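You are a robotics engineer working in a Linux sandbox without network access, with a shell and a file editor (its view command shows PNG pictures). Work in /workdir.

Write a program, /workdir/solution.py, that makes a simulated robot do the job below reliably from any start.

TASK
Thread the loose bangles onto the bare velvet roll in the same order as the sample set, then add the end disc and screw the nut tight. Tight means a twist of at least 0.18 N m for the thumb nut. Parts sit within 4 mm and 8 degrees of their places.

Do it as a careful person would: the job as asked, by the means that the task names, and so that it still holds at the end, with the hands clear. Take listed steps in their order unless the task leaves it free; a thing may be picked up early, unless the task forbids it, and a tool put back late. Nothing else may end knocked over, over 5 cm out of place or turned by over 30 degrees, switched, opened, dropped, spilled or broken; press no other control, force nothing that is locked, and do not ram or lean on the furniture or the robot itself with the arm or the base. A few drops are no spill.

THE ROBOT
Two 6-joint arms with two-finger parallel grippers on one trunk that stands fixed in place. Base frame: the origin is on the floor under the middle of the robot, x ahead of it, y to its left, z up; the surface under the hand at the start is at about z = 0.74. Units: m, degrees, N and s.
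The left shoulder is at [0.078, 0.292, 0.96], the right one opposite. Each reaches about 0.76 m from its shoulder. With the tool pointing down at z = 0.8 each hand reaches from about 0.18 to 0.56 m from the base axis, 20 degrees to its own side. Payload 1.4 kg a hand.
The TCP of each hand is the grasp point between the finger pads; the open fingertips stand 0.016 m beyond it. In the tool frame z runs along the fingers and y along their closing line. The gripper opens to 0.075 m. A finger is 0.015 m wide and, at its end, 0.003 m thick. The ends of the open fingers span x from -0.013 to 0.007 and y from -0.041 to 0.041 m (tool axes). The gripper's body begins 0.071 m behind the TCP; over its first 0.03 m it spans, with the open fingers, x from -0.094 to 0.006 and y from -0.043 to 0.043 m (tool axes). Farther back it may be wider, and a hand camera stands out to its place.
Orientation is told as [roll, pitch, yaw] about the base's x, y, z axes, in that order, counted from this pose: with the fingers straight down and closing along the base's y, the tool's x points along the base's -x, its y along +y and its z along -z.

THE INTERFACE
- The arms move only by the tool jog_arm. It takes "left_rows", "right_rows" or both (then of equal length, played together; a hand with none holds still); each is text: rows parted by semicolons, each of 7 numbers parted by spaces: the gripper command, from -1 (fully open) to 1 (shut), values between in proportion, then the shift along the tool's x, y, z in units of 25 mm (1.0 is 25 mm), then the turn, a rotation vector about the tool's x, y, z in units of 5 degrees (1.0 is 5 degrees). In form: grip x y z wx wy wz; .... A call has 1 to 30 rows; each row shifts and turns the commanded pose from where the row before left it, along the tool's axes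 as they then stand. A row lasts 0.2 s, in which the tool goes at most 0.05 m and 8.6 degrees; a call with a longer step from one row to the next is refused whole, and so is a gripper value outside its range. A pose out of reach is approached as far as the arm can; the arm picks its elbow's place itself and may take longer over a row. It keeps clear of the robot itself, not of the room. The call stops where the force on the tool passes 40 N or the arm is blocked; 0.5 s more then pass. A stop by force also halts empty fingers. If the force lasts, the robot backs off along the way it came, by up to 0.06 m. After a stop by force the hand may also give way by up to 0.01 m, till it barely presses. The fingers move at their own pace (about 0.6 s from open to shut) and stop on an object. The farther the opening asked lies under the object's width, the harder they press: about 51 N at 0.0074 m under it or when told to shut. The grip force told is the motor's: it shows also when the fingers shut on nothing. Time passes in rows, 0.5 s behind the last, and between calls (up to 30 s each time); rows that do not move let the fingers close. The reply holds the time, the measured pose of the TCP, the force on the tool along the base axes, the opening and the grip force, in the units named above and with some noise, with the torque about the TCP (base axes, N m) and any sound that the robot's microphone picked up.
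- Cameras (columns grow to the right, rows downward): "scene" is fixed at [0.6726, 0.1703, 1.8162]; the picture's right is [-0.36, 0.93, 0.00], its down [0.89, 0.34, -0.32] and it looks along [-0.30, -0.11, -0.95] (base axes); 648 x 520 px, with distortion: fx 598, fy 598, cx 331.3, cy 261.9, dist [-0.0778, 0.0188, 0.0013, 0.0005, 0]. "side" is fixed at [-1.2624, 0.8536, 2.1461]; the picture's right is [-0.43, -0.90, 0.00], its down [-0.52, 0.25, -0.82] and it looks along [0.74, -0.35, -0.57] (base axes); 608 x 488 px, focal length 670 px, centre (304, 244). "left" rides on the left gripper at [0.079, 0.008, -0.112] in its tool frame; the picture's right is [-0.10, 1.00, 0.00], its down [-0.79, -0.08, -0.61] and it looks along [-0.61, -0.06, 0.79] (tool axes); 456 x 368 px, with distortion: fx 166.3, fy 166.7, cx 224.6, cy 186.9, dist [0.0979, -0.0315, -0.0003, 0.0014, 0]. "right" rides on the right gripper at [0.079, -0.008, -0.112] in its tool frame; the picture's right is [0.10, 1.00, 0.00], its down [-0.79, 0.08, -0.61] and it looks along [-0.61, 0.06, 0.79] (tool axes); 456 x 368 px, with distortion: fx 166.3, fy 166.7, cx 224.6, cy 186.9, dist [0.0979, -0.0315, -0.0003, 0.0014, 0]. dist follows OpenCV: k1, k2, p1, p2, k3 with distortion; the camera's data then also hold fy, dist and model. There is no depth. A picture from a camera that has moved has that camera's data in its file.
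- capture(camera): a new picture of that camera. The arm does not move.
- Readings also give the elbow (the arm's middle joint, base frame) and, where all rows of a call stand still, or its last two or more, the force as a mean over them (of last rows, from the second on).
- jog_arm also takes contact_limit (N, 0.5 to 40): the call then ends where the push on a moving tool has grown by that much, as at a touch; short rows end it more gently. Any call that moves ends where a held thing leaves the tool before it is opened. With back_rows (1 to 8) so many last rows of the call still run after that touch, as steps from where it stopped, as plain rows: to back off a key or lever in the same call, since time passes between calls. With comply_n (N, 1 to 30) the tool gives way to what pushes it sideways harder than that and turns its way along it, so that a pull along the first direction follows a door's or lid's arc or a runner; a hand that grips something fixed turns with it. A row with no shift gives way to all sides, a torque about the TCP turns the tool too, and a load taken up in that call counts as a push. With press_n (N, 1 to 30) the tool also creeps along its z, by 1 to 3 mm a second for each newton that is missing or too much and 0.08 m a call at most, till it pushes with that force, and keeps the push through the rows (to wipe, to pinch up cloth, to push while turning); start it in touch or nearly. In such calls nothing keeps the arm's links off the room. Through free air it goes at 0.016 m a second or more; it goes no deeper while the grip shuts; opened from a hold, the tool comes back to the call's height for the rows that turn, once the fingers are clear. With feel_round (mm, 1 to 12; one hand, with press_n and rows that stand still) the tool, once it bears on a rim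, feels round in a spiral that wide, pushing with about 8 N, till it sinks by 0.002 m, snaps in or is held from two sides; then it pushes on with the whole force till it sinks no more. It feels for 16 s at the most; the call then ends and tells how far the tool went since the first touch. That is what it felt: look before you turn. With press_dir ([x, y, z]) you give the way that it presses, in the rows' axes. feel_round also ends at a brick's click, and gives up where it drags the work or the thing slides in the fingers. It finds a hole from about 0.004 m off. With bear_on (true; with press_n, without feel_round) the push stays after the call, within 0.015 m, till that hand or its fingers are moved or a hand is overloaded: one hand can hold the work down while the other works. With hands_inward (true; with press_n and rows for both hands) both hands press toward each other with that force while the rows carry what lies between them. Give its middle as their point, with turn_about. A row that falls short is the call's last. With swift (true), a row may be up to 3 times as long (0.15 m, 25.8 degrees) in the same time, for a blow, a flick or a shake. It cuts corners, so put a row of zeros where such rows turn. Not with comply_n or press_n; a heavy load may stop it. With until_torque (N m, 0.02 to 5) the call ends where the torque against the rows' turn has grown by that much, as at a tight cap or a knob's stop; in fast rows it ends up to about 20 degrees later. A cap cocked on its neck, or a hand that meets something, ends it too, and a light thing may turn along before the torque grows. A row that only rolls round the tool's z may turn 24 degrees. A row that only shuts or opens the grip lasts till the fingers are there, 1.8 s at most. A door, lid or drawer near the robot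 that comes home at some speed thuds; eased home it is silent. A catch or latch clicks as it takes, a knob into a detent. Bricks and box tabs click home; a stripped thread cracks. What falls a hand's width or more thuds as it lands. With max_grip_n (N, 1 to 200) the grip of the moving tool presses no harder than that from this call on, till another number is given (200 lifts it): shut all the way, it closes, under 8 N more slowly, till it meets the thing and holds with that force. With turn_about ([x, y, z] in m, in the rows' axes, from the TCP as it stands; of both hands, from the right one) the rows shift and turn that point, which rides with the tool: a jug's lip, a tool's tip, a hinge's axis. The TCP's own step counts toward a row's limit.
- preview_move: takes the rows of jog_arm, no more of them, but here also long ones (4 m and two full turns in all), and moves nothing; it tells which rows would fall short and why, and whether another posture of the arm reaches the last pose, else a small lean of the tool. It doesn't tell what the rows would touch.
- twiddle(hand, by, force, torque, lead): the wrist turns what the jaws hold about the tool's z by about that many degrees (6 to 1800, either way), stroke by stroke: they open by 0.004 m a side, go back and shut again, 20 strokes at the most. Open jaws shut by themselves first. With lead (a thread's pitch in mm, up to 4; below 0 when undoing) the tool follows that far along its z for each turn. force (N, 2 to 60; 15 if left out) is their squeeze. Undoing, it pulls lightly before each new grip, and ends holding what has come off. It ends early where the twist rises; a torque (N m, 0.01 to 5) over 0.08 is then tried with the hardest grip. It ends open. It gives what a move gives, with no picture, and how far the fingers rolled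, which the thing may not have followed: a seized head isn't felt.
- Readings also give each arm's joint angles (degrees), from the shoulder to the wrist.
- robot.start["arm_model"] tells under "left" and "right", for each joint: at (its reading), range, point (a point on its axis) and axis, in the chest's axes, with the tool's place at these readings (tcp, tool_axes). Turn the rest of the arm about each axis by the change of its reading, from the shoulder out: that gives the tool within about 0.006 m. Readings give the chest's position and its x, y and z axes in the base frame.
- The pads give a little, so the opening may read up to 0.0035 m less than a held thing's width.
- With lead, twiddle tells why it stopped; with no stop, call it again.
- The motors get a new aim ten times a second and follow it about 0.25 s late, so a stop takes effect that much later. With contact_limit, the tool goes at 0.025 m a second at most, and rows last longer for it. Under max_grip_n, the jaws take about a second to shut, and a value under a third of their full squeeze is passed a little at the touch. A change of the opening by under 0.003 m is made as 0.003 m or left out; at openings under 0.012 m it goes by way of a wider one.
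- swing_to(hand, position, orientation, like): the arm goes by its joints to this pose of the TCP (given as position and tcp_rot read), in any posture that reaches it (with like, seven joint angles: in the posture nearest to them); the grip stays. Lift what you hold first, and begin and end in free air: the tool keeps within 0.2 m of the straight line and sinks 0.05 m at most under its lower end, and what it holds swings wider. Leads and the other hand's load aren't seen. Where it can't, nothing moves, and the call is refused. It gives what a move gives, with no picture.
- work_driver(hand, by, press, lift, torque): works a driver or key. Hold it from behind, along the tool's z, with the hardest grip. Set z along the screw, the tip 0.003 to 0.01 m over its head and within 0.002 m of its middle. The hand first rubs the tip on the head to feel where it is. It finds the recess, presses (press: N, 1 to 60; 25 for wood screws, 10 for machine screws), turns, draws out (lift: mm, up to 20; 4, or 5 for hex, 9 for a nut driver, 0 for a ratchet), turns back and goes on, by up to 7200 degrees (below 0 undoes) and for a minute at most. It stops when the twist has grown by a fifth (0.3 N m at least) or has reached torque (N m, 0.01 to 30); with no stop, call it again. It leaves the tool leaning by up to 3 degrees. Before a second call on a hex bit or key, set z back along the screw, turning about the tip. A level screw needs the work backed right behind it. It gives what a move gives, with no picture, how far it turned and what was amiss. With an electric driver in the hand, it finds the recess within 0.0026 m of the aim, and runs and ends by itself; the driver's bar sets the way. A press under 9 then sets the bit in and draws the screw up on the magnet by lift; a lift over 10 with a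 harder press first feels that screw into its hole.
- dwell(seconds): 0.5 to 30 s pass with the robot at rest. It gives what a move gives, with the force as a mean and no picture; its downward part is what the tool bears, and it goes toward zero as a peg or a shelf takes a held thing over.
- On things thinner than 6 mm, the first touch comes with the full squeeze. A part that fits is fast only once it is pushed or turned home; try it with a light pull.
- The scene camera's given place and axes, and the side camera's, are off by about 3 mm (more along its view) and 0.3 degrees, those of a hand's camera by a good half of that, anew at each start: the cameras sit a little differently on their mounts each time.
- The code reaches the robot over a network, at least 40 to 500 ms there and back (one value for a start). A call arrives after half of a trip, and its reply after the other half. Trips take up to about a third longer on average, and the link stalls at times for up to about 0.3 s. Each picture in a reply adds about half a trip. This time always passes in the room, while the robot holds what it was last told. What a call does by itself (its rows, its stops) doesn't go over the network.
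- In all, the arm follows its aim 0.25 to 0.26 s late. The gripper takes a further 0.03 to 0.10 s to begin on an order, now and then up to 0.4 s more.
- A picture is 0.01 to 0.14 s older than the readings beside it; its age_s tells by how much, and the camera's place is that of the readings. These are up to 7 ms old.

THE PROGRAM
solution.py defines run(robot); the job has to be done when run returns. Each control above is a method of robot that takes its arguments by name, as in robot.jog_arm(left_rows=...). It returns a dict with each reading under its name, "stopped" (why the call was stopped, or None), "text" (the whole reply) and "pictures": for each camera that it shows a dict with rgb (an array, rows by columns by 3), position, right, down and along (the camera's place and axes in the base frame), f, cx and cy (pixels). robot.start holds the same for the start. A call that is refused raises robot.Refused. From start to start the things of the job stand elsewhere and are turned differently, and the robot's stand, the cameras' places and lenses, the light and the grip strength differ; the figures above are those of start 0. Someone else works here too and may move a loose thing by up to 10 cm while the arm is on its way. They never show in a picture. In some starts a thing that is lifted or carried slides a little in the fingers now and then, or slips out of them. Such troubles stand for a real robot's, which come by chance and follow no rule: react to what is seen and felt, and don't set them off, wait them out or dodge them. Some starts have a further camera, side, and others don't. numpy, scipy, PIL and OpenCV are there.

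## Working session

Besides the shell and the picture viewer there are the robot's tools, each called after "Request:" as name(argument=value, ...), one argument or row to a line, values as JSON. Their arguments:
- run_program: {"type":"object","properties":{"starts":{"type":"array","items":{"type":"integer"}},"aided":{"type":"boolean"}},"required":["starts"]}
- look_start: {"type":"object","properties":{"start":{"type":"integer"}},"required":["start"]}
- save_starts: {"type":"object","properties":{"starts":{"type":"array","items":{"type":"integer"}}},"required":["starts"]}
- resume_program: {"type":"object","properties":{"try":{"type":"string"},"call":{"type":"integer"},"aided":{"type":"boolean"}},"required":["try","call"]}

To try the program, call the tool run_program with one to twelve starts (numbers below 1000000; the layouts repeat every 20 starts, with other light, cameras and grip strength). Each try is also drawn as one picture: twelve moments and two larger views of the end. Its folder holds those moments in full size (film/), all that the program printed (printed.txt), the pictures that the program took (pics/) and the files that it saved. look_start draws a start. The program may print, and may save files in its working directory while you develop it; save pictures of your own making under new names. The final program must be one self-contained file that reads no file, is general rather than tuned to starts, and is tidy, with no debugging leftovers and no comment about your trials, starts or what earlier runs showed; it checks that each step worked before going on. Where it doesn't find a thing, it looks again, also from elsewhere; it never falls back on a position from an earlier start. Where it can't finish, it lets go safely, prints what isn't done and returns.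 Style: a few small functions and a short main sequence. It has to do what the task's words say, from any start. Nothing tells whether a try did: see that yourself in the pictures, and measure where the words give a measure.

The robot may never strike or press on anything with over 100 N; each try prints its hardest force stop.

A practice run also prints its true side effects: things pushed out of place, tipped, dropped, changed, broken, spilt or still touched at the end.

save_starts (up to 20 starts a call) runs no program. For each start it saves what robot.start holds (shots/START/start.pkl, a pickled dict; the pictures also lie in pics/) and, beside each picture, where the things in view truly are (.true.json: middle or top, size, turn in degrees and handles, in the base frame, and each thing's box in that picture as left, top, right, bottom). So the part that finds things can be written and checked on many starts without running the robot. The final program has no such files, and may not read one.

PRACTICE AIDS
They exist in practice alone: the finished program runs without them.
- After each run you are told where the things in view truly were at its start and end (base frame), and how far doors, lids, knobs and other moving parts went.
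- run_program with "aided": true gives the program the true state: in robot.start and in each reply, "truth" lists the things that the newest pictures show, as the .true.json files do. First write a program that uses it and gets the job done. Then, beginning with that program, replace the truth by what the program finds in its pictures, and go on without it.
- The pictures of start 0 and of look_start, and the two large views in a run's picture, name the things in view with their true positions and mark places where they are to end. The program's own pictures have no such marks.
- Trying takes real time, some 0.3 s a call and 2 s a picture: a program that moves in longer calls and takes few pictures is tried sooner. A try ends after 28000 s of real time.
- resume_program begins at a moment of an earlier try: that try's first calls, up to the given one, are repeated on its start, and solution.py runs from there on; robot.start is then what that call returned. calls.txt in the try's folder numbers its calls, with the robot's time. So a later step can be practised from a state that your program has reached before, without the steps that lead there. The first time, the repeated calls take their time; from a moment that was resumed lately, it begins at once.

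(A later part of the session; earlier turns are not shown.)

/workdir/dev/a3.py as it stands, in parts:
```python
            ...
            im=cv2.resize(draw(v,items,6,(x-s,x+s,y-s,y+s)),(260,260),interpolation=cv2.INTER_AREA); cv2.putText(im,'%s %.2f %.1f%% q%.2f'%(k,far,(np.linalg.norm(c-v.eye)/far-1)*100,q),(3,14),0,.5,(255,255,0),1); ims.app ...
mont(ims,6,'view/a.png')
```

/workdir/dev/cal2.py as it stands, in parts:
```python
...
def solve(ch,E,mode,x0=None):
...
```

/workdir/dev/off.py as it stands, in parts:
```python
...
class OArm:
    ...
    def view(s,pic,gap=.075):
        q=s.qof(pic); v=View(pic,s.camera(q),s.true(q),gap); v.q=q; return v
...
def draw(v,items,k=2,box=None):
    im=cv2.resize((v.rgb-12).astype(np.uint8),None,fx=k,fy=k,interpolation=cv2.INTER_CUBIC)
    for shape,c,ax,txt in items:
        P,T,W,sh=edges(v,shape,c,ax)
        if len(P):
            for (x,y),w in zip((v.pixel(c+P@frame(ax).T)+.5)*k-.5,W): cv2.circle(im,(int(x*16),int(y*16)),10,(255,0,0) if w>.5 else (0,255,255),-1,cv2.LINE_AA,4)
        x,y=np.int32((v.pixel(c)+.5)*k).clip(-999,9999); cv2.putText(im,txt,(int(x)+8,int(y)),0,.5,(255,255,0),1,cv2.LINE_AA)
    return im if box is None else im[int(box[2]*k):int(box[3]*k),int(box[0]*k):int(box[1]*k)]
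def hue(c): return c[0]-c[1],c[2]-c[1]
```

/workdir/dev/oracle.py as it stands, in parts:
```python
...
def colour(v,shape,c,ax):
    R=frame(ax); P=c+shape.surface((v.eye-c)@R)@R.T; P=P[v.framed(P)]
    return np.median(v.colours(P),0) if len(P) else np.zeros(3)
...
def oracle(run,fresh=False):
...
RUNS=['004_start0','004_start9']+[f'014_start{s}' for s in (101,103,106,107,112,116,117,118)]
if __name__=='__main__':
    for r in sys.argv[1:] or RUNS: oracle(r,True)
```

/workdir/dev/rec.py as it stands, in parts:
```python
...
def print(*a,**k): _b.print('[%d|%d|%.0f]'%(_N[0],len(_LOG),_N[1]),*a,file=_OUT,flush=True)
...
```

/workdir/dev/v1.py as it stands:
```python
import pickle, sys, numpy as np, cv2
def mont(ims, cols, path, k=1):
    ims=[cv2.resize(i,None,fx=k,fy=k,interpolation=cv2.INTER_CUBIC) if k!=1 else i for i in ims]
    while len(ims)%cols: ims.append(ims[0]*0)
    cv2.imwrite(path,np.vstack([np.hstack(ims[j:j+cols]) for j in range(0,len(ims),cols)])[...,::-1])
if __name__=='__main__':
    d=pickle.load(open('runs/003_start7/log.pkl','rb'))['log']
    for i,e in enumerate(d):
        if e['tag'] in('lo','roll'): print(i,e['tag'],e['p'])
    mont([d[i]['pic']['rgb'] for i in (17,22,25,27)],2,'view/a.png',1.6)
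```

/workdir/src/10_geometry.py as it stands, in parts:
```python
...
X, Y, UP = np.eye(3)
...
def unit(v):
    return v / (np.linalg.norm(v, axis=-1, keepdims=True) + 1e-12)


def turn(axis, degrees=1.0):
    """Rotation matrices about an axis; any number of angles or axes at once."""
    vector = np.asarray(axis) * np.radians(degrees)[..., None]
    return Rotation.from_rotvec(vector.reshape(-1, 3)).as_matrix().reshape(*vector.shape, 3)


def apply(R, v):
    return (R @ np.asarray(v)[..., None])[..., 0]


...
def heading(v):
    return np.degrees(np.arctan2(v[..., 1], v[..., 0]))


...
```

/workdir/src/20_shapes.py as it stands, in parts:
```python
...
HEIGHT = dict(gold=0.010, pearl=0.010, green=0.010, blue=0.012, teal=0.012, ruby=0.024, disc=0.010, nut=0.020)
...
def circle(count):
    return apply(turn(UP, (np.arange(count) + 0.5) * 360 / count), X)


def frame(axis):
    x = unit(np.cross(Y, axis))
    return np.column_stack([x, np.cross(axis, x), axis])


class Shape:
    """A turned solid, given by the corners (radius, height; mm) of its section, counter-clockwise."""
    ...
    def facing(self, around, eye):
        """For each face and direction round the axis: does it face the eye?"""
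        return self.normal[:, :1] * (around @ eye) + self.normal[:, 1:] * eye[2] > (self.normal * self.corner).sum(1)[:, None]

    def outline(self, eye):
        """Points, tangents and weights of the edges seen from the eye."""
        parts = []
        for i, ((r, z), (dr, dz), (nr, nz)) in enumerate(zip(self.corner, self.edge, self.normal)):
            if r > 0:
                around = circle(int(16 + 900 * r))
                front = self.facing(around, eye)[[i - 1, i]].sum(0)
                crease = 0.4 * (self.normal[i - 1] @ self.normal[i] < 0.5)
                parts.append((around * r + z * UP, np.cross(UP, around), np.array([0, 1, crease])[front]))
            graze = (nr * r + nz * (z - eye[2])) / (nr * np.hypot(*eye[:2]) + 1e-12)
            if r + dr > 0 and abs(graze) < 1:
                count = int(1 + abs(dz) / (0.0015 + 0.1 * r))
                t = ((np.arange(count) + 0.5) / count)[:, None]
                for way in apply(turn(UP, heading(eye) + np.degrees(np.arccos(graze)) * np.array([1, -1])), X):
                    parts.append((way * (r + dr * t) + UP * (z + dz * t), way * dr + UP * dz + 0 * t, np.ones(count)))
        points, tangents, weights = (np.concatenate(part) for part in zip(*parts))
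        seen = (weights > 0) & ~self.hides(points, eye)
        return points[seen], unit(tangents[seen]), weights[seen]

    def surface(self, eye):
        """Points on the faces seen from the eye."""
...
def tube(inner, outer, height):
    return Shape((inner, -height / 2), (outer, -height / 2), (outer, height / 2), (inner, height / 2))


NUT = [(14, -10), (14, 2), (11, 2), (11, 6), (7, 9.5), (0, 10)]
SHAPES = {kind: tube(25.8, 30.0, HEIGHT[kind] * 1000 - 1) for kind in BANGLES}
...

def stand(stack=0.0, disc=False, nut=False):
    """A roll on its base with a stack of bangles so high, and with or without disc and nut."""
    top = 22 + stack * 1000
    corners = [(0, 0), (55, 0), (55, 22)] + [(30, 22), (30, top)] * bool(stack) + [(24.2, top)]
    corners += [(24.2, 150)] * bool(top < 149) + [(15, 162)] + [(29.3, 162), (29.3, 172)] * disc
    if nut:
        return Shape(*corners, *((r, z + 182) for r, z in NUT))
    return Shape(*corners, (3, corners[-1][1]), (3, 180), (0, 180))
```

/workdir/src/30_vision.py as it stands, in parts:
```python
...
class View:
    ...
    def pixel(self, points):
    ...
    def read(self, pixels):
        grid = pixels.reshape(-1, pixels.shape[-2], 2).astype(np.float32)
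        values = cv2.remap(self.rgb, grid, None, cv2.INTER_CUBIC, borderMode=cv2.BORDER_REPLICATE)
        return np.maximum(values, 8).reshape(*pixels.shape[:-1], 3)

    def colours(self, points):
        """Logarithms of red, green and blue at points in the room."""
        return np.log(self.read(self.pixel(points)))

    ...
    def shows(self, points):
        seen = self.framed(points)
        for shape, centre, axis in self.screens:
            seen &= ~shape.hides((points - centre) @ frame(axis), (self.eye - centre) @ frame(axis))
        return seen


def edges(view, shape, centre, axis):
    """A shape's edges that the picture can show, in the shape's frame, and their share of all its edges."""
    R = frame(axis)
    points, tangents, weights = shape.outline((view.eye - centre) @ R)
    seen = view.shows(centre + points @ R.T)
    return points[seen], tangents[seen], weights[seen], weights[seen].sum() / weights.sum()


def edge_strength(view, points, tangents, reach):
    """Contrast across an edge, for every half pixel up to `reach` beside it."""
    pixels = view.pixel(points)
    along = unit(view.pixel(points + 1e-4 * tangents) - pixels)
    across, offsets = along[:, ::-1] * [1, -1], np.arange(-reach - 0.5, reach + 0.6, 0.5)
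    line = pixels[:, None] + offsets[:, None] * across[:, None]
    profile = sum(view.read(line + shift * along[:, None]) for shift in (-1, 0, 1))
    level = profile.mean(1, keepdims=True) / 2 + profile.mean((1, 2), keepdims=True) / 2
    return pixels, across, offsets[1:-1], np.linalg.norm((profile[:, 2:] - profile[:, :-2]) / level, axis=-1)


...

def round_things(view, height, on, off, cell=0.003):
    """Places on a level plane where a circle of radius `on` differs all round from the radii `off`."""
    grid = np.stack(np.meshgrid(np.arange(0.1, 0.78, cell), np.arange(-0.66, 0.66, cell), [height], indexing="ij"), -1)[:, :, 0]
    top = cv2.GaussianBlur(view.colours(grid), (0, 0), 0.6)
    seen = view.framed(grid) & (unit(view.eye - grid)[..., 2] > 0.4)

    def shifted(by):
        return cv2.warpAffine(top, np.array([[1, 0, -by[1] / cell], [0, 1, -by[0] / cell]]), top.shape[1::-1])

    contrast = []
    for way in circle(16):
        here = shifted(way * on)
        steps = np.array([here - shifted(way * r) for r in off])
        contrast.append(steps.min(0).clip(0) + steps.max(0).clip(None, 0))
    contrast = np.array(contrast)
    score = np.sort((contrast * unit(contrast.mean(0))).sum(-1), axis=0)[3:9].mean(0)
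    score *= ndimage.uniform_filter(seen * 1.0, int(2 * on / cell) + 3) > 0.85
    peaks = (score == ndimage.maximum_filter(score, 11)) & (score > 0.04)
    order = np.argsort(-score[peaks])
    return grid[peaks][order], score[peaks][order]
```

```bash
cd /workdir && python3 - <<'E'
import re
s=open('src/20_shapes.py').read()
s=s.replace('''        """Points, tangents and weights of the edges seen from the eye."""''','''        """Points, tangents (with the solid on their left) and weights of the edges seen from the eye."""''')
s=s.replace('''                front = self.facing(around, eye)[[i - 1, i]].sum(0)
                crease = 0.4 * (self.normal[i - 1] @ self.normal[i] < 0.5)
                parts.append((around * r + z * UP, np.cross(UP, around), np.array([0, 1, crease])[front]))
''','''                before, after = 1 * self.facing(around, eye)[[i - 1, i]]
                crease = 0.4 * (self.normal[i - 1] @ self.normal[i] < 0.5)
                parts.append((around * r + z * UP, np.cross(UP, around) * (2 * after - 1)[:, None],
                              np.array([0, 1, crease])[before + after]))
''')
s=s.replace('''                for way in apply(turn(UP, heading(eye) + np.degrees(np.arccos(graze)) * np.array([1, -1])), X):
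                    parts.append((way * (r + dr * t) + UP * (z + dz * t), way * dr + UP * dz + 0 * t, np.ones(count)))
''','''                for side in (1, -1):
                    way = turn(UP, heading(eye) + side * np.degrees(np.arccos(graze))) @ X
                    parts.append((way * (r + dr * t) + UP * (z + dz * t), side * (way * dr + UP * dz) + 0 * t, np.ones(count)))
''')
open('src/20_shapes.py','w').write(s)
s=open('src/30_vision.py').read()
a=s.index('def edge_strength'); b=s.index('def round_things')
s=s[:a]+'''def tint(view, shape, centre, axis):
    """The middling colour of a shape's faces (logarithms of red, green and blue)."""
    R = frame(axis)
    points = centre + shape.surface((view.eye - centre) @ R) @ R.T
    seen = view.shows(points)
    return np.median(view.colours(points[seen]), axis=0) if seen.any() else np.zeros(3)


def edge_strength(view, points, tangents, weights, reach, own):
    """Contrast across edges, for every half pixel up to `reach` beside them.

    Given the thing's `own` colour, its contours count only where they lead from the background to that colour.
    """
    pixels = view.pixel(points)
    along = unit(view.pixel(points + 1e-4 * tangents) - pixels)
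    across, offsets = along[:, ::-1] * [1, -1], np.arange(-reach - 0.5, reach + 0.6, 0.5)
    line = pixels[:, None] + offsets[:, None] * across[:, None]
    profile = sum(view.read(line + shift * along[:, None]) for shift in (-1, 0, 1)) / 3
    level = profile.mean(1, keepdims=True) / 2 + profile.mean((1, 2), keepdims=True) / 2
    change = (profile[:, 2:] - profile[:, :-2]) / level
    strength = np.linalg.norm(change, axis=-1)
    if own is not None:
        strength *= ((change * (np.exp(own) - profile[:, :2].mean(1, keepdims=True))).sum(-1) > 0) | (weights < 1)[:, None]
    return pixels, across, offsets[1:-1], strength


def fit(view, shape, centre, axis=UP, slack=0.02, sway=10.0, rise=None, widths=(2, 1.5, 1, 0.7), plain=True):
    """Slide a shape onto its edges in the picture; returns centre, axis and how well they show (0 to 1).

    `slack` and `rise` (m) and `sway` (degrees) tell how far off the first guess may be; `plain` things have one colour.
    """
    trust = np.diag(np.array([slack, slack, rise or slack, np.radians(sway), np.radians(sway)]) ** -2.0)
    start, R0, moved = centre, frame(axis), np.zeros(5)
    for width in widths:
        local, tangents, weights, share = edges(view, shape, centre, axis)
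        if share < 0.3:
            return centre, axis, 0.0
        R, own = frame(axis), tint(view, shape, centre, axis) if plain else None
        for _ in range(3):
            points = centre + local @ R.T
            pixels, across, offsets, strength = edge_strength(view, points, tangents @ R.T, weights, np.ceil(3 * width), own)
            vote = (strength + 0.01) ** 3 * np.exp(-(offsets / width) ** 2 / 2)
            off = vote @ offsets / vote.sum(1)
            weight = weights * np.minimum(4 * strength[:, abs(offsets) <= width].max(1), 1) / (1 + (off / width) ** 2)
            ways = [X, Y, UP, np.cross(R0[:, 0], points - centre), np.cross(R0[:, 1], points - centre)]
            J = np.column_stack([((view.pixel(points + 1e-4 * way) - pixels) * across).sum(1) * 1e4 for way in ways])
            moved += np.linalg.solve(J.T * weight @ J + trust, J.T * weight @ off - trust @ moved)
            centre, tip = start + moved[:3], turn(R0[:, :2] @ np.degrees(moved[3:]))
            R, axis = turn(np.cross(axis, tip @ R0[:, 2]), 180 / np.pi) @ R, tip @ R0[:, 2]
    _, _, offsets, strength = edge_strength(view, centre + local @ R.T, tangents @ R.T, weights, 2.5, own)
    sharp = (strength[:, abs(offsets) < 0.6].max(1) - 0.02).clip(0) / (strength.max(1) + 0.02)
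    return centre, axis, (sharp ** 2) @ weights / weights.sum()


'''+s[b:]
open('src/30_vision.py','w').write(s)
E
cat > dev/a4.py <<'E'
"""tune ring dims: range bias / quality for flat things"""
from oracle import *
import itertools
S={k:[] for k in HEIGHT}
for r in RUNS:
    D,A,T,E=oracle(r)
    for e in E:
        v=A[e['side']].view(e['pic'])
        for k,ct,tl in T:
            if k not in HEIGHT or unit(v.eye-ct)[2]<.5 or edges(v,SHAPES[k],ct,UP)[3]<.95 or (tl>1 and k!='ruby'): continue
            S[k].append((np.linalg.norm(ct-v.eye),v,ct,tl))
def ev(k,shape,n=30):
    out=[]
    for far,v,ct,tl in sorted(S[k],key=lambda b:b[0])[:n]:
        c,ax,q=fit(v,shape,ct,sway=15 if k!='nut' else 1); out.append((far,(np.linalg.norm(c-v.eye)/far-1)*100,q,abs(np.degrees(np.arccos(ax[2]))-tl),np.linalg.norm(unit(c-v.eye)-unit(ct-v.eye))*57.3))
    o=np.array(out); return 'far %.2f range %.1f+-%.1f q %.3f tilt %.1f/%.1f bear %.2f'%(o[:,0].mean(),np.median(o[:,1]),np.subtract(*np.percentile(o[:,1],[84,16]))/2,o[:,2].mean(),*np.percentile(o[:,3],[50,90]),np.median(o[:,4]))
if __name__=='__main__':
  for k in sys.argv[1:]:
    h=HEIGHT[k]*1000
    for i,o,hh in[(25.8,30,h-1),(26.3,30.5,h-1),(26.3,30.5,h),(26.3,30.5,h-2),(26,31,h-1),(26.8,30.2,h-1),(26.5,31.3,h-1),(27,30.8,h-1)]:
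        print(k,i,o,hh,ev(k,tube(i,o,hh)))
E
time python3 dev/a4.py gold pearl green blue ruby
```

```text
gold 25.8 30 9.0 far 0.30 range -2.2+-1.1 q 0.743 tilt 2.5/4.4 bear 0.11
gold 26.3 30.5 9.0 far 0.30 range -0.6+-1.0 q 0.746 tilt 2.2/3.9 bear 0.11
gold 26.3 30.5 10.0 far 0.30 range -0.2+-1.2 q 0.718 tilt 3.1/4.8 bear 0.11
gold 26.3 30.5 8.0 far 0.30 range -1.3+-0.9 q 0.746 tilt 1.4/3.0 bear 0.11
gold 26 31 9.0 far 0.30 range 0.3+-1.3 q 0.722 tilt 4.1/7.4 bear 0.11
gold 26.8 30.2 9.0 far 0.30 range -1.1+-0.8 q 0.736 tilt 1.3/3.2 bear 0.12
gold 26.5 31.3 9.0 far 0.30 range 1.4+-1.1 q 0.741 tilt 3.3/5.9 bear 0.11
gold 27 30.8 9.0 far 0.30 range 0.4+-0.8 q 0.743 tilt 1.3/2.8 bear 0.12
pearl 25.8 30 9.0 far 0.34 range -2.2+-5.6 q 0.579 tilt 7.3/12.1 bear 0.27
pearl 26.3 30.5 9.0 far 0.34 range -1.0+-4.5 q 0.575 tilt 7.0/11.0 bear 0.26
pearl 26.3 30.5 10.0 far 0.34 range -0.9+-4.8 q 0.568 tilt 8.4/12.9 bear 0.25
pearl 26.3 30.5 8.0 far 0.34 range -1.1+-4.5 q 0.589 tilt 5.4/10.2 bear 0.24
pearl 26 31 9.0 far 0.34 range -0.5+-4.5 q 0.556 tilt 9.2/15.8 bear 0.26
pearl 26.8 30.2 9.0 far 0.34 range -0.4+-3.9 q 0.605 tilt 4.0/6.8 bear 0.24
pearl 26.5 31.3 9.0 far 0.34 range 0.8+-4.5 q 0.567 tilt 8.3/14.5 bear 0.26
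pearl 27 30.8 9.0 far 0.34 range 0.8+-4.0 q 0.602 tilt 5.0/9.1 bear 0.25
green 25.8 30 9.0 far 0.34 range -0.8+-0.7 q 0.815 tilt 5.0/7.7 bear 0.12
green 26.3 30.5 9.0 far 0.34 range 0.7+-0.7 q 0.816 tilt 4.3/7.0 bear 0.11
green 26.3 30.5 10.0 far 0.34 range 1.0+-0.7 q 0.806 tilt 5.6/8.2 bear 0.12
green 26.3 30.5 8.0 far 0.34 range 0.3+-0.7 q 0.817 tilt 3.0/5.7 bear 0.11
green 26 31 9.0 far 0.34 range 2.0+-0.7 q 0.794 tilt 7.0/11.3 bear 0.12
green 26.8 30.2 9.0 far 0.34 range 0.2+-0.7 q 0.809 tilt 1.6/3.1 bear 0.11
green 26.5 31.3 9.0 far 0.34 range 3.0+-0.7 q 0.810 tilt 5.8/9.7 bear 0.12
green 27 30.8 9.0 far 0.34 range 1.8+-0.7 q 0.813 tilt 2.5/4.5 bear 0.11
blue 25.8 30 11.0 far 0.29 range -1.8+-0.5 q 0.795 tilt 2.1/6.2 bear 0.15
blue 26.3 30.5 11.0 far 0.29 range -0.3+-0.5 q 0.796 tilt 1.8/5.6 bear 0.15
blue 26.3 30.5 12.0 far 0.29 range 0.3+-0.5 q 0.792 tilt 2.6/6.4 bear 0.15
blue 26.3 30.5 10.0 far 0.29 range -0.7+-0.6 q 0.797 tilt 1.5/4.6 bear 0.16
blue 26 31 11.0 far 0.29 range 1.4+-0.6 q 0.768 tilt 3.7/9.1 bear 0.13
blue 26.8 30.2 11.0 far 0.29 range -1.0+-0.5 q 0.794 tilt 1.3/2.6 bear 0.15
blue 26.5 31.3 11.0 far 0.29 range 2.2+-0.6 q 0.785 tilt 2.9/7.6 bear 0.13
blue 27 30.8 11.0 far 0.29 range 0.8+-0.6 q 0.796 tilt 1.3/3.7 bear 0.15
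ruby 25.8 30 23.0 far 0.37 range 0.5+-2.0 q 0.609 tilt 6.2/11.5 bear 0.43
ruby 26.3 30.5 23.0 far 0.37 range 1.7+-2.0 q 0.607 tilt 5.7/11.2 bear 0.42
ruby 26.3 30.5 24.0 far 0.37 range 2.3+-2.0 q 0.603 tilt 6.3/11.7 bear 0.44
ruby 26.3 30.5 22.0 far 0.37 range 1.4+-1.9 q 0.607 tilt 4.6/10.6 bear 0.38
ruby 26 31 23.0 far 0.37 range 3.0+-1.9 q 0.600 tilt 6.0/13.2 bear 0.43
ruby 26.8 30.2 23.0 far 0.37 range 1.5+-1.9 q 0.602 tilt 5.2/9.5 bear 0.39
ruby 26.5 31.3 23.0 far 0.37 range 3.9+-1.6 q 0.592 tilt 5.9/12.3 bear 0.41
ruby 27 30.8 23.0 far 0.37 range 2.8+-1.9 q 0.601 tilt 5.3/9.7 bear 0.41
real	0m27.437s
user	0m26.824s
sys	0m0.649s
```

```bash
cd /workdir && python3 - <<'E'
s=open('src/20_shapes.py').read()
a=s.index('NUT = '); b=s.index('def stand')
s=s[:a]+'''NUT = [(14, -10), (14, 3), (11.5, 4), (11, 7), (7, 9.5), (0, 10)]
SHAPES = dict(gold=tube(26.9, 30.6, 8.5), pearl=tube(26.9, 30.5, 8), green=tube(26.8, 30.1, 8.6), blue=tube(27, 30.5, 10.5),
              teal=tube(27, 30.5, 10.5), ruby=tube(26.5, 29.8, 22), disc=tube(4.5, 28.7, 9.5), nut=Shape((0, -10), *NUT))


'''+s[b:]
open('src/20_shapes.py','w').write(s)
E
cat > dev/a5.py <<'E'
from oracle import *
im=np.full((800,1600,3),255,np.uint8); COL=dict(gold=(220,170,0),pearl=(170,170,170),green=(0,170,0),blue=(0,0,255),teal=(0,190,190),ruby=(255,0,0),disc=(100,50,0),nut=(255,0,255))
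for r in RUNS:
    D,A,T,E=oracle(r)
    for e in E[:40]:
        v=A[e['side']].view(e['pic'])
        for k,ct,tl in T:
            if k not in HEIGHT or unit(v.eye-ct)[2]<.5 or edges(v,SHAPES[k],ct,UP)[3]<.95: continue
            c,ax,q=fit(v,SHAPES[k],ct,sway=15)
            if q<.4: continue
            t=tint(v,SHAPES[k],c,ax); bg=np.median(v.colours(c+circle(16)*.045),0); rg,b=hue(t)
            cv2.circle(im,(int(450+rg*400),int(400-b*350)),2,COL[k],-1)
            cv2.circle(im,(int(1200+(t-bg).mean()*300),int(400-b*350)),2,COL[k],-1)
for x in np.arange(-1,1.1,.2):
    for x0,s in((450,400),(1200,300)): cv2.line(im,(int(x0+x*s),0),(int(x0+x*s),800),(0,0,0) if abs(x)<.01 else (225,225,225))
    cv2.line(im,(0,int(400+x*350)),(1600,int(400+x*350)),(0,0,0) if abs(x)<.01 else (225,225,225))
mont([im],1,'view/a.png')
E
rm -f view/*.png; python3 dev/a5.py
```

```text
(no output)
```

View /workdir/view/a.png

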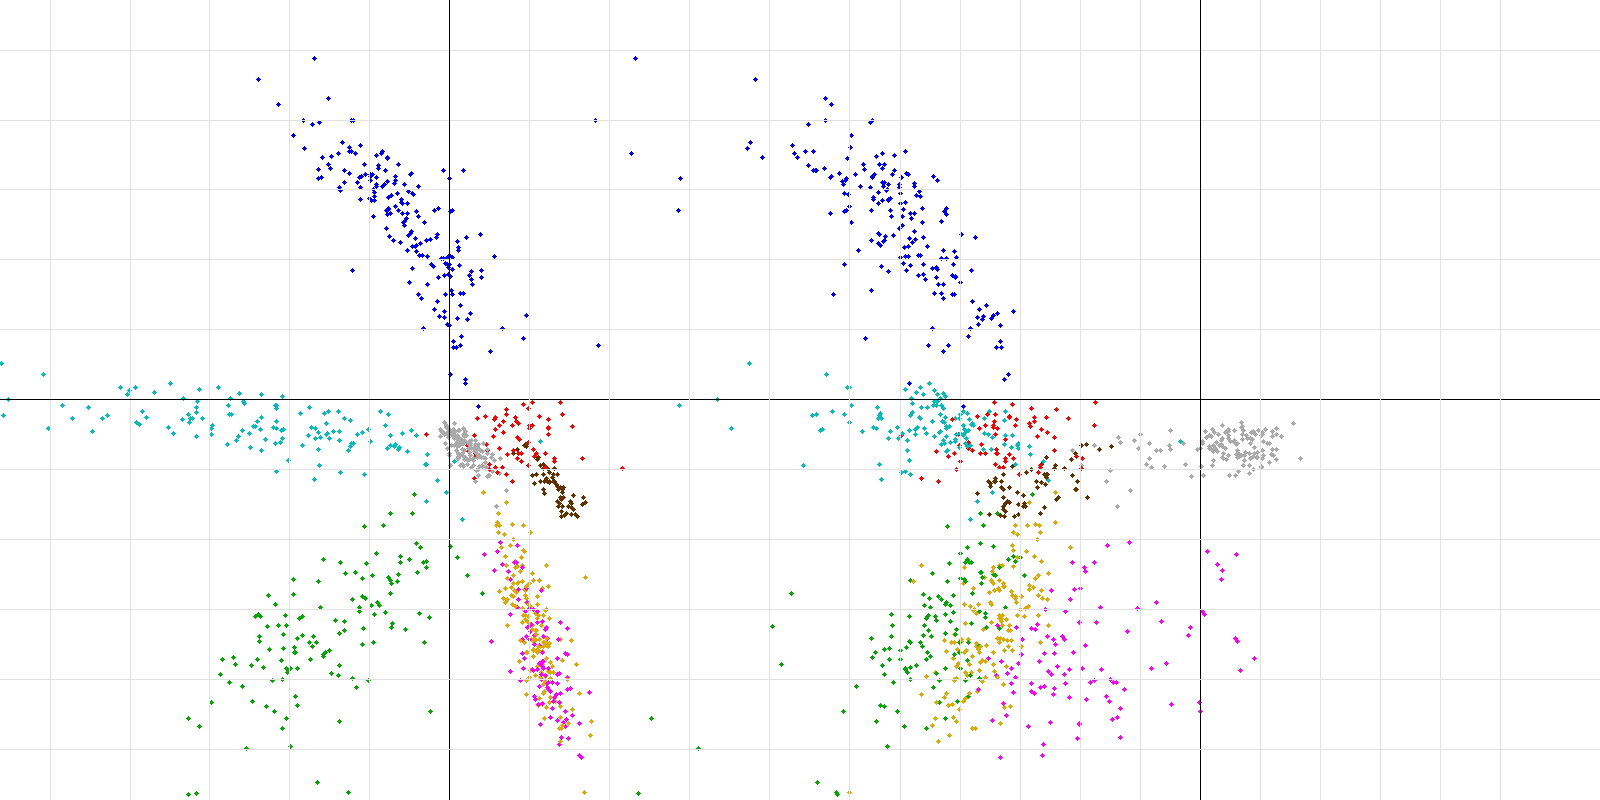

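```bash
cd /workdir && rm -f view/*.png; cat > dev/a6.py <<'E'
from oracle import *
ims=[]; SH=dict(roll=stand(),sample=stand(.128,True,True))
for r,i,k in [('014_start101',7,'roll'),('014_start103',14,'roll'),('004_start0',24,'roll'),('014_start101',15,'sample'),('014_start106',-1,'sample'),('014_start118',-2,'sample')]:
    D,A,T,E=oracle(r); e=D['log'][i]; v=A[e['side']].view(e['pic']); ct=[t[1] for t in T if t[0]==k][0]
    c,ax,q=fit(v,SH[k],ct,sway=1,plain=False); print(r,k,((c-ct)*1000).round(1),q)
    x,y=v.pixel(c+UP*.11); s=62; x=int(np.clip(x,s,456-s));y=int(np.clip(y,s,368-s))
    im=cv2.resize(draw(v,[(SH[k],c,ax,'')],4,(x-s,x+s,y-s,y+s)),(500,500)); ims.append(im)
mont(ims,3,'view/a.png')
E
python3 dev/a6.py
```

```text
014_start101 roll [-1.3  1.   7.4] 0.5877020073218838Traceback (most recent call last):
  File "/workdir/dev/a6.py", line 4, in <module>
    D,A,T,E=oracle(r); e=D['log'][i]; v=A[e['side']].view(e['pic']); ct=[t[1] for t in T if t[0]==k][0]
                         ~~~~~~~~^^^
IndexError: list index out of range
```

View /workdir/view/a.png

```text
The path /workdir/view/a.png does not exist. Please provide a valid path.
```

```bash
cd /workdir && sed -i "s/('014_start103',14,'roll')/('014_start112',7,'roll')/" dev/a6.py && python3 dev/a6.py
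```

```text
014_start101 roll [-1.3  1.   7.4] 0.5877020073218838
014_start112 roll [-1.2  0.   9. ] 0.5611575454778659
004_start0 roll [-0.9  0.2  9.9] 0.6775913875658398
014_start101 sample [ 1.9 -2.1 -2.8] 0.6673831501258395
014_start106 sample [ 1.3 -1.  -4.9] 0.6793232994216333
014_start118 sample [0. 0. 0.] 0.0
```

View /workdir/view/a.png

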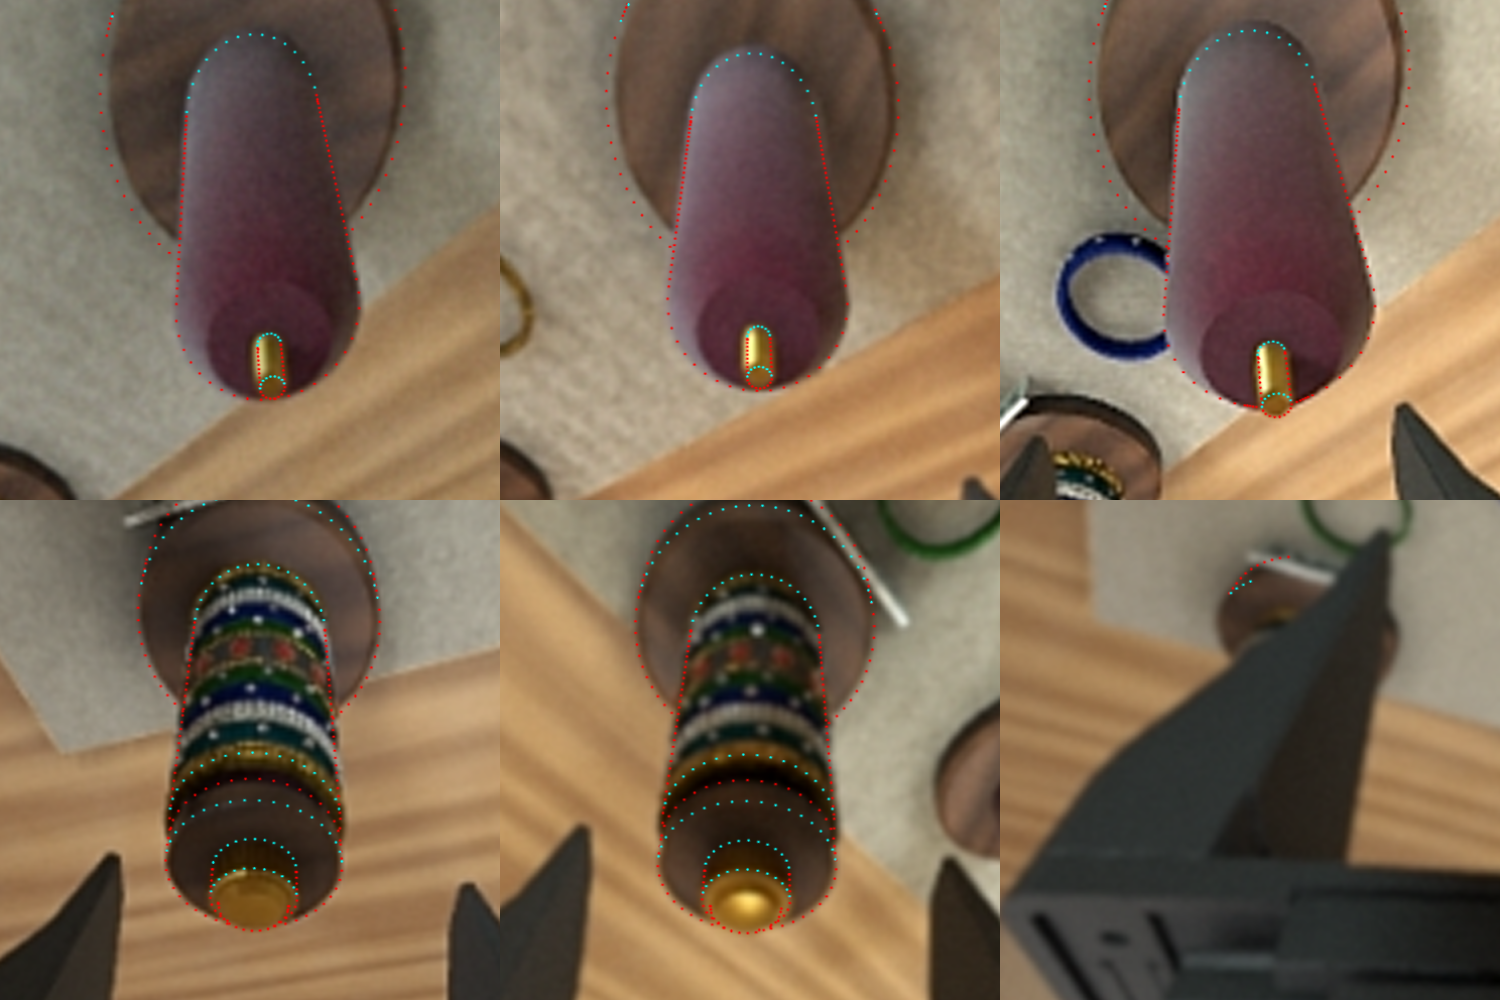

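```bash
cd /workdir && rm -f view/*.png; cat > dev/a7.py <<'E'
from oracle import *
V=[]
for r in RUNS:
    D,A,T,E=oracle(r)
    for e in E:
        v=A[e['side']].view(e['pic']); ct=[t[1] for t in T if t[0]=='roll'][0]
        if edges(v,stand(),ct,UP)[3]>.9: V.append((np.linalg.norm(ct+UP*.13-v.eye),v,ct))
V=sorted(V,key=lambda b:b[0])[:36]; print([round(b[0],2) for b in V])
def mk(p):
    br,bt,cr,cz,tr,tz,sr,sz,bb=p; return Shape((0,0),(bb,0),(br,bt),(cr,bt),(cr,cz),(tr,tz),(sr,tz),(sr,sz),(0,sz))
def ev(p):
    sh=mk(p); out=[]
    for far,v,ct in V:
        c,ax,q=fit(v,sh,ct,sway=.2,rise=.0003,slack=.002,plain=False,widths=(1,.7))
        P,T,W,_=edges(v,sh,c,ax); _,_,o,s=edge_strength(v,c+P@frame(ax).T,T@frame(ax).T,W,2.5,None); out.append((s[:,len(o)//2]/(s.max(1)+.03))**2@W/W.sum())
    return np.mean(out)
p=np.array([54,22,25,150,17,162,3,180,55.]); best=ev(p)
for step in(1,.5,.25):
    for i in range(len(p)):
        for d in(step,-step):
            while True:
                p2=p.copy(); p2[i]+=d*(2 if i in(1,3,5) else 1); b=ev(p2)
                if b>best: p,best=p2,b
                else: break
    print(p,best,flush=True)
E
time python3 dev/a7.py
```

```text
[np.float64(0.18), np.float64(0.18), np.float64(0.19), np.float64(0.19), np.float64(0.2), np.float64(0.21), np.float64(0.21), np.float64(0.22), np.float64(0.22), np.float64(0.22), np.float64(0.22), np.float64(0.23), np.float64(0.23), np.float64(0.23), np.float64(0.23), np.float64(0.24), np.float64(0.24), np.float64(0.24), np.float64(0.24), np.float64(0.25), np.float64(0.25), np.float64(0.27), np.float64(0.27), np.float64(0.28), np.float64(0.28), np.float64(0.29), np.float64(0.3), np.float64(0.3), np.float64(0.31), np.float64(0.31), np.float64(0.31), np.float64(0.31), np.float64(0.32), np.float64(0.32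), np.float64(0.32), np.float64(0.33)]
[ 54.  18.  26. 148.  16. 162.   4. 177.  55.] 0.6171752673874115
[ 54.5  17.   26.  148.   16.  162.    4.  177.   55. ] 0.6430598640512636
[ 54.75  16.5   26.   148.    16.   162.     4.   177.    55.  ] 0.6509620725935856
real	0m38.672s
user	0m38.559s
sys	0m0.216s
```

```bash
cd /workdir && rm -f view/*.png; cat > dev/a6.py <<'E'
from oracle import *
def mk(p):
    br,bt,cr,cz,tr,tz,sr,sz,bb=p; return Shape((0,0),(bb,0),(br,bt),(cr,bt),(cr,cz),(tr,tz),(sr,tz),(sr,sz),(0,sz))
sh=mk(eval(sys.argv[1])); ims=[]
for r,i in [('014_start101',7),('004_start0',24),('004_start0',15),('004_start0',17),('004_start0',44),('004_start0',46)]:
    D,A,T,E=oracle(r); e=D['log'][i]; v=A[e['side']].view(e['pic']); ct=[t[1] for t in T if t[0]=='roll'][0]
    c,ax,q=fit(v,sh,ct,sway=.3,plain=False); print(r,((c-ct)*1000).round(1),q,v.eye-ct)
    x,y=v.pixel(c+UP*.09); s=66; x=int(np.clip(x,s,456-s));y=int(np.clip(y,s,368-s))
    im=cv2.resize(draw(v,[(sh,c,ax,'')],4,(x-s,x+s,y-s,y+s)),(520,520)); ims.append(im)
mont(ims,3,'view/a.png')
E
python3 dev/a6.py "[54.75,16.5,26,148,16,162,4,177,55]"
```

```text
014_start101 [0.9 0.9 0.2] 0.7114413885608751 [-0.0837  0.0655  0.3306]
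004_start0 [0.4 0.3 1.7] 0.785764091793474 [-0.0759  0.0626  0.2949]
004_start0 [0. 0. 0.] 0.0 [-0.1753  0.339   0.2141]
004_start0 [0. 0. 0.] 0.0 [-0.0325  0.3729  0.1616]
004_start0 [0. 0. 0.] 0.0 [ 0.0088 -0.4243  0.2686]
004_start0 [ 1.1  3.1 -0.4] 0.773235386853518 [-0.0775 -0.4772  0.2314]
```

View /workdir/view/a.png

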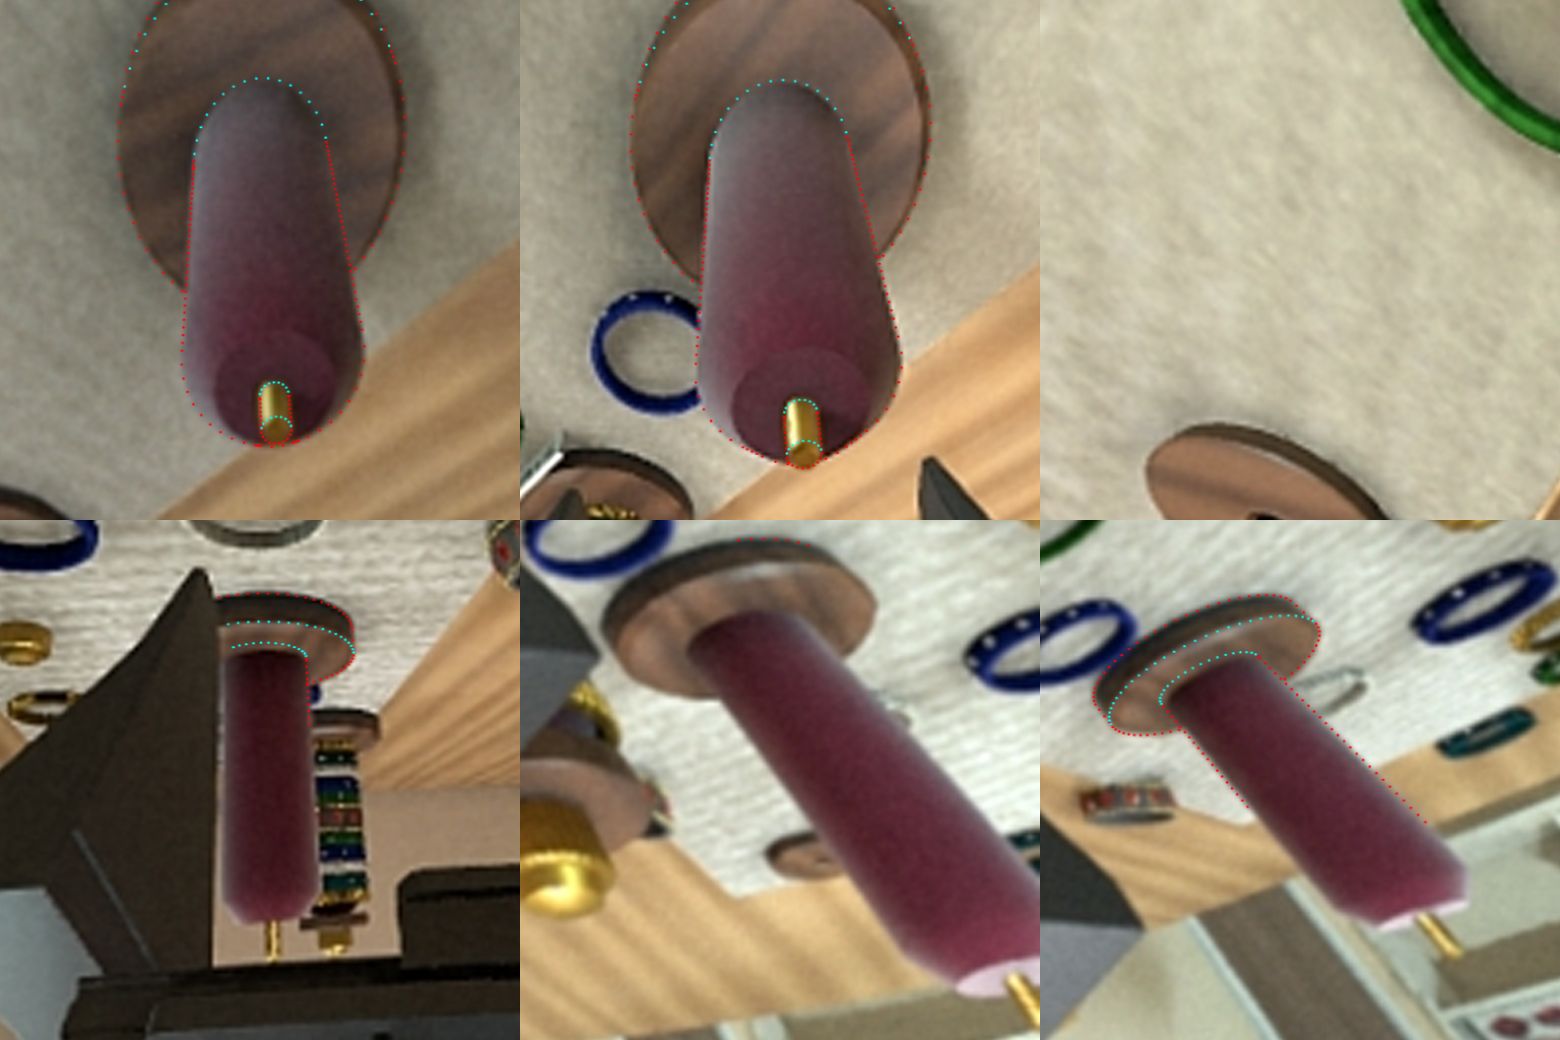

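```bash
cd /workdir && rm -f view/*.png; sed -i 's/self.normal\[i\] < 0.5)/self.normal[i] < 0.7)/' src/20_shapes.py; cat > dev/a6.py <<'E'
from oracle import *
def mk(p):
    br,bt,cr,cz,tr,tz,sr,sz,bb=p; return Shape((0,0),(bb,0),(br,bt),(cr,bt),(cr,cz),(tr,tz),(sr,tz),(sr,sz),(0,sz))
sh=mk(eval(sys.argv[1])); ims=[]
for r,i in [('014_start101',7),('004_start0',24),('004_start0',25),('004_start0',17),('004_start0',44),('004_start0',46)]:
    D,A,T,E=oracle(r); e=D['log'][i]; v=A[e['side']].view(e['pic']); ct=[t[1] for t in T if t[0]=='roll'][0]
    if i not in(7,24,25): v.framed=lambda p:np.ones(len(p),bool)
    c,ax,q=fit(v,sh,ct,sway=.3,plain=False,slack=.002); print(r,((c-ct)*1000).round(1),q,v.eye-ct)
    x,y=v.pixel(c+UP*.16); s=26; x=int(np.clip(x,s,456-s));y=int(np.clip(y,s,368-s))
    im=cv2.resize(draw(v,[(sh,c,ax,'')],10,(x-s,x+s,y-s,y+s)),(520,520)); ims.append(im)
mont(ims,3,'view/a.png')
E
sed -i 's/cv2.circle(im,(int(x\*16),int(y\*16)),10,/cv2.circle(im,(int(x*16),int(y*16)),10 if k<5 else 24,/' dev/off.py; python3 dev/a6.py "[54.75,16,26,149,17.5,160,3.8,179,55]"
```

```text
014_start101 [ 1.   0.9 -0.1] 0.7037019575825296 [-0.0837  0.0655  0.3306]
004_start0 [0.5 0.2 1.1] 0.7578805676246538 [-0.0759  0.0626  0.2949]
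004_start0 [ 0.6 -0.5 -0. ] 0.7243448273322574 [-0.1437  0.1221  0.1616]
004_start0 [0.7 1.5 0.6] 0.6466343504821586 [-0.0325  0.3729  0.1616]
004_start0 [-1.   0.1 -0.4] 0.6807050850874204 [ 0.0088 -0.4243  0.2686]
004_start0 [ 1.1  2.8 -0.6] 0.6897423267644096 [-0.0775 -0.4772  0.2314]
```

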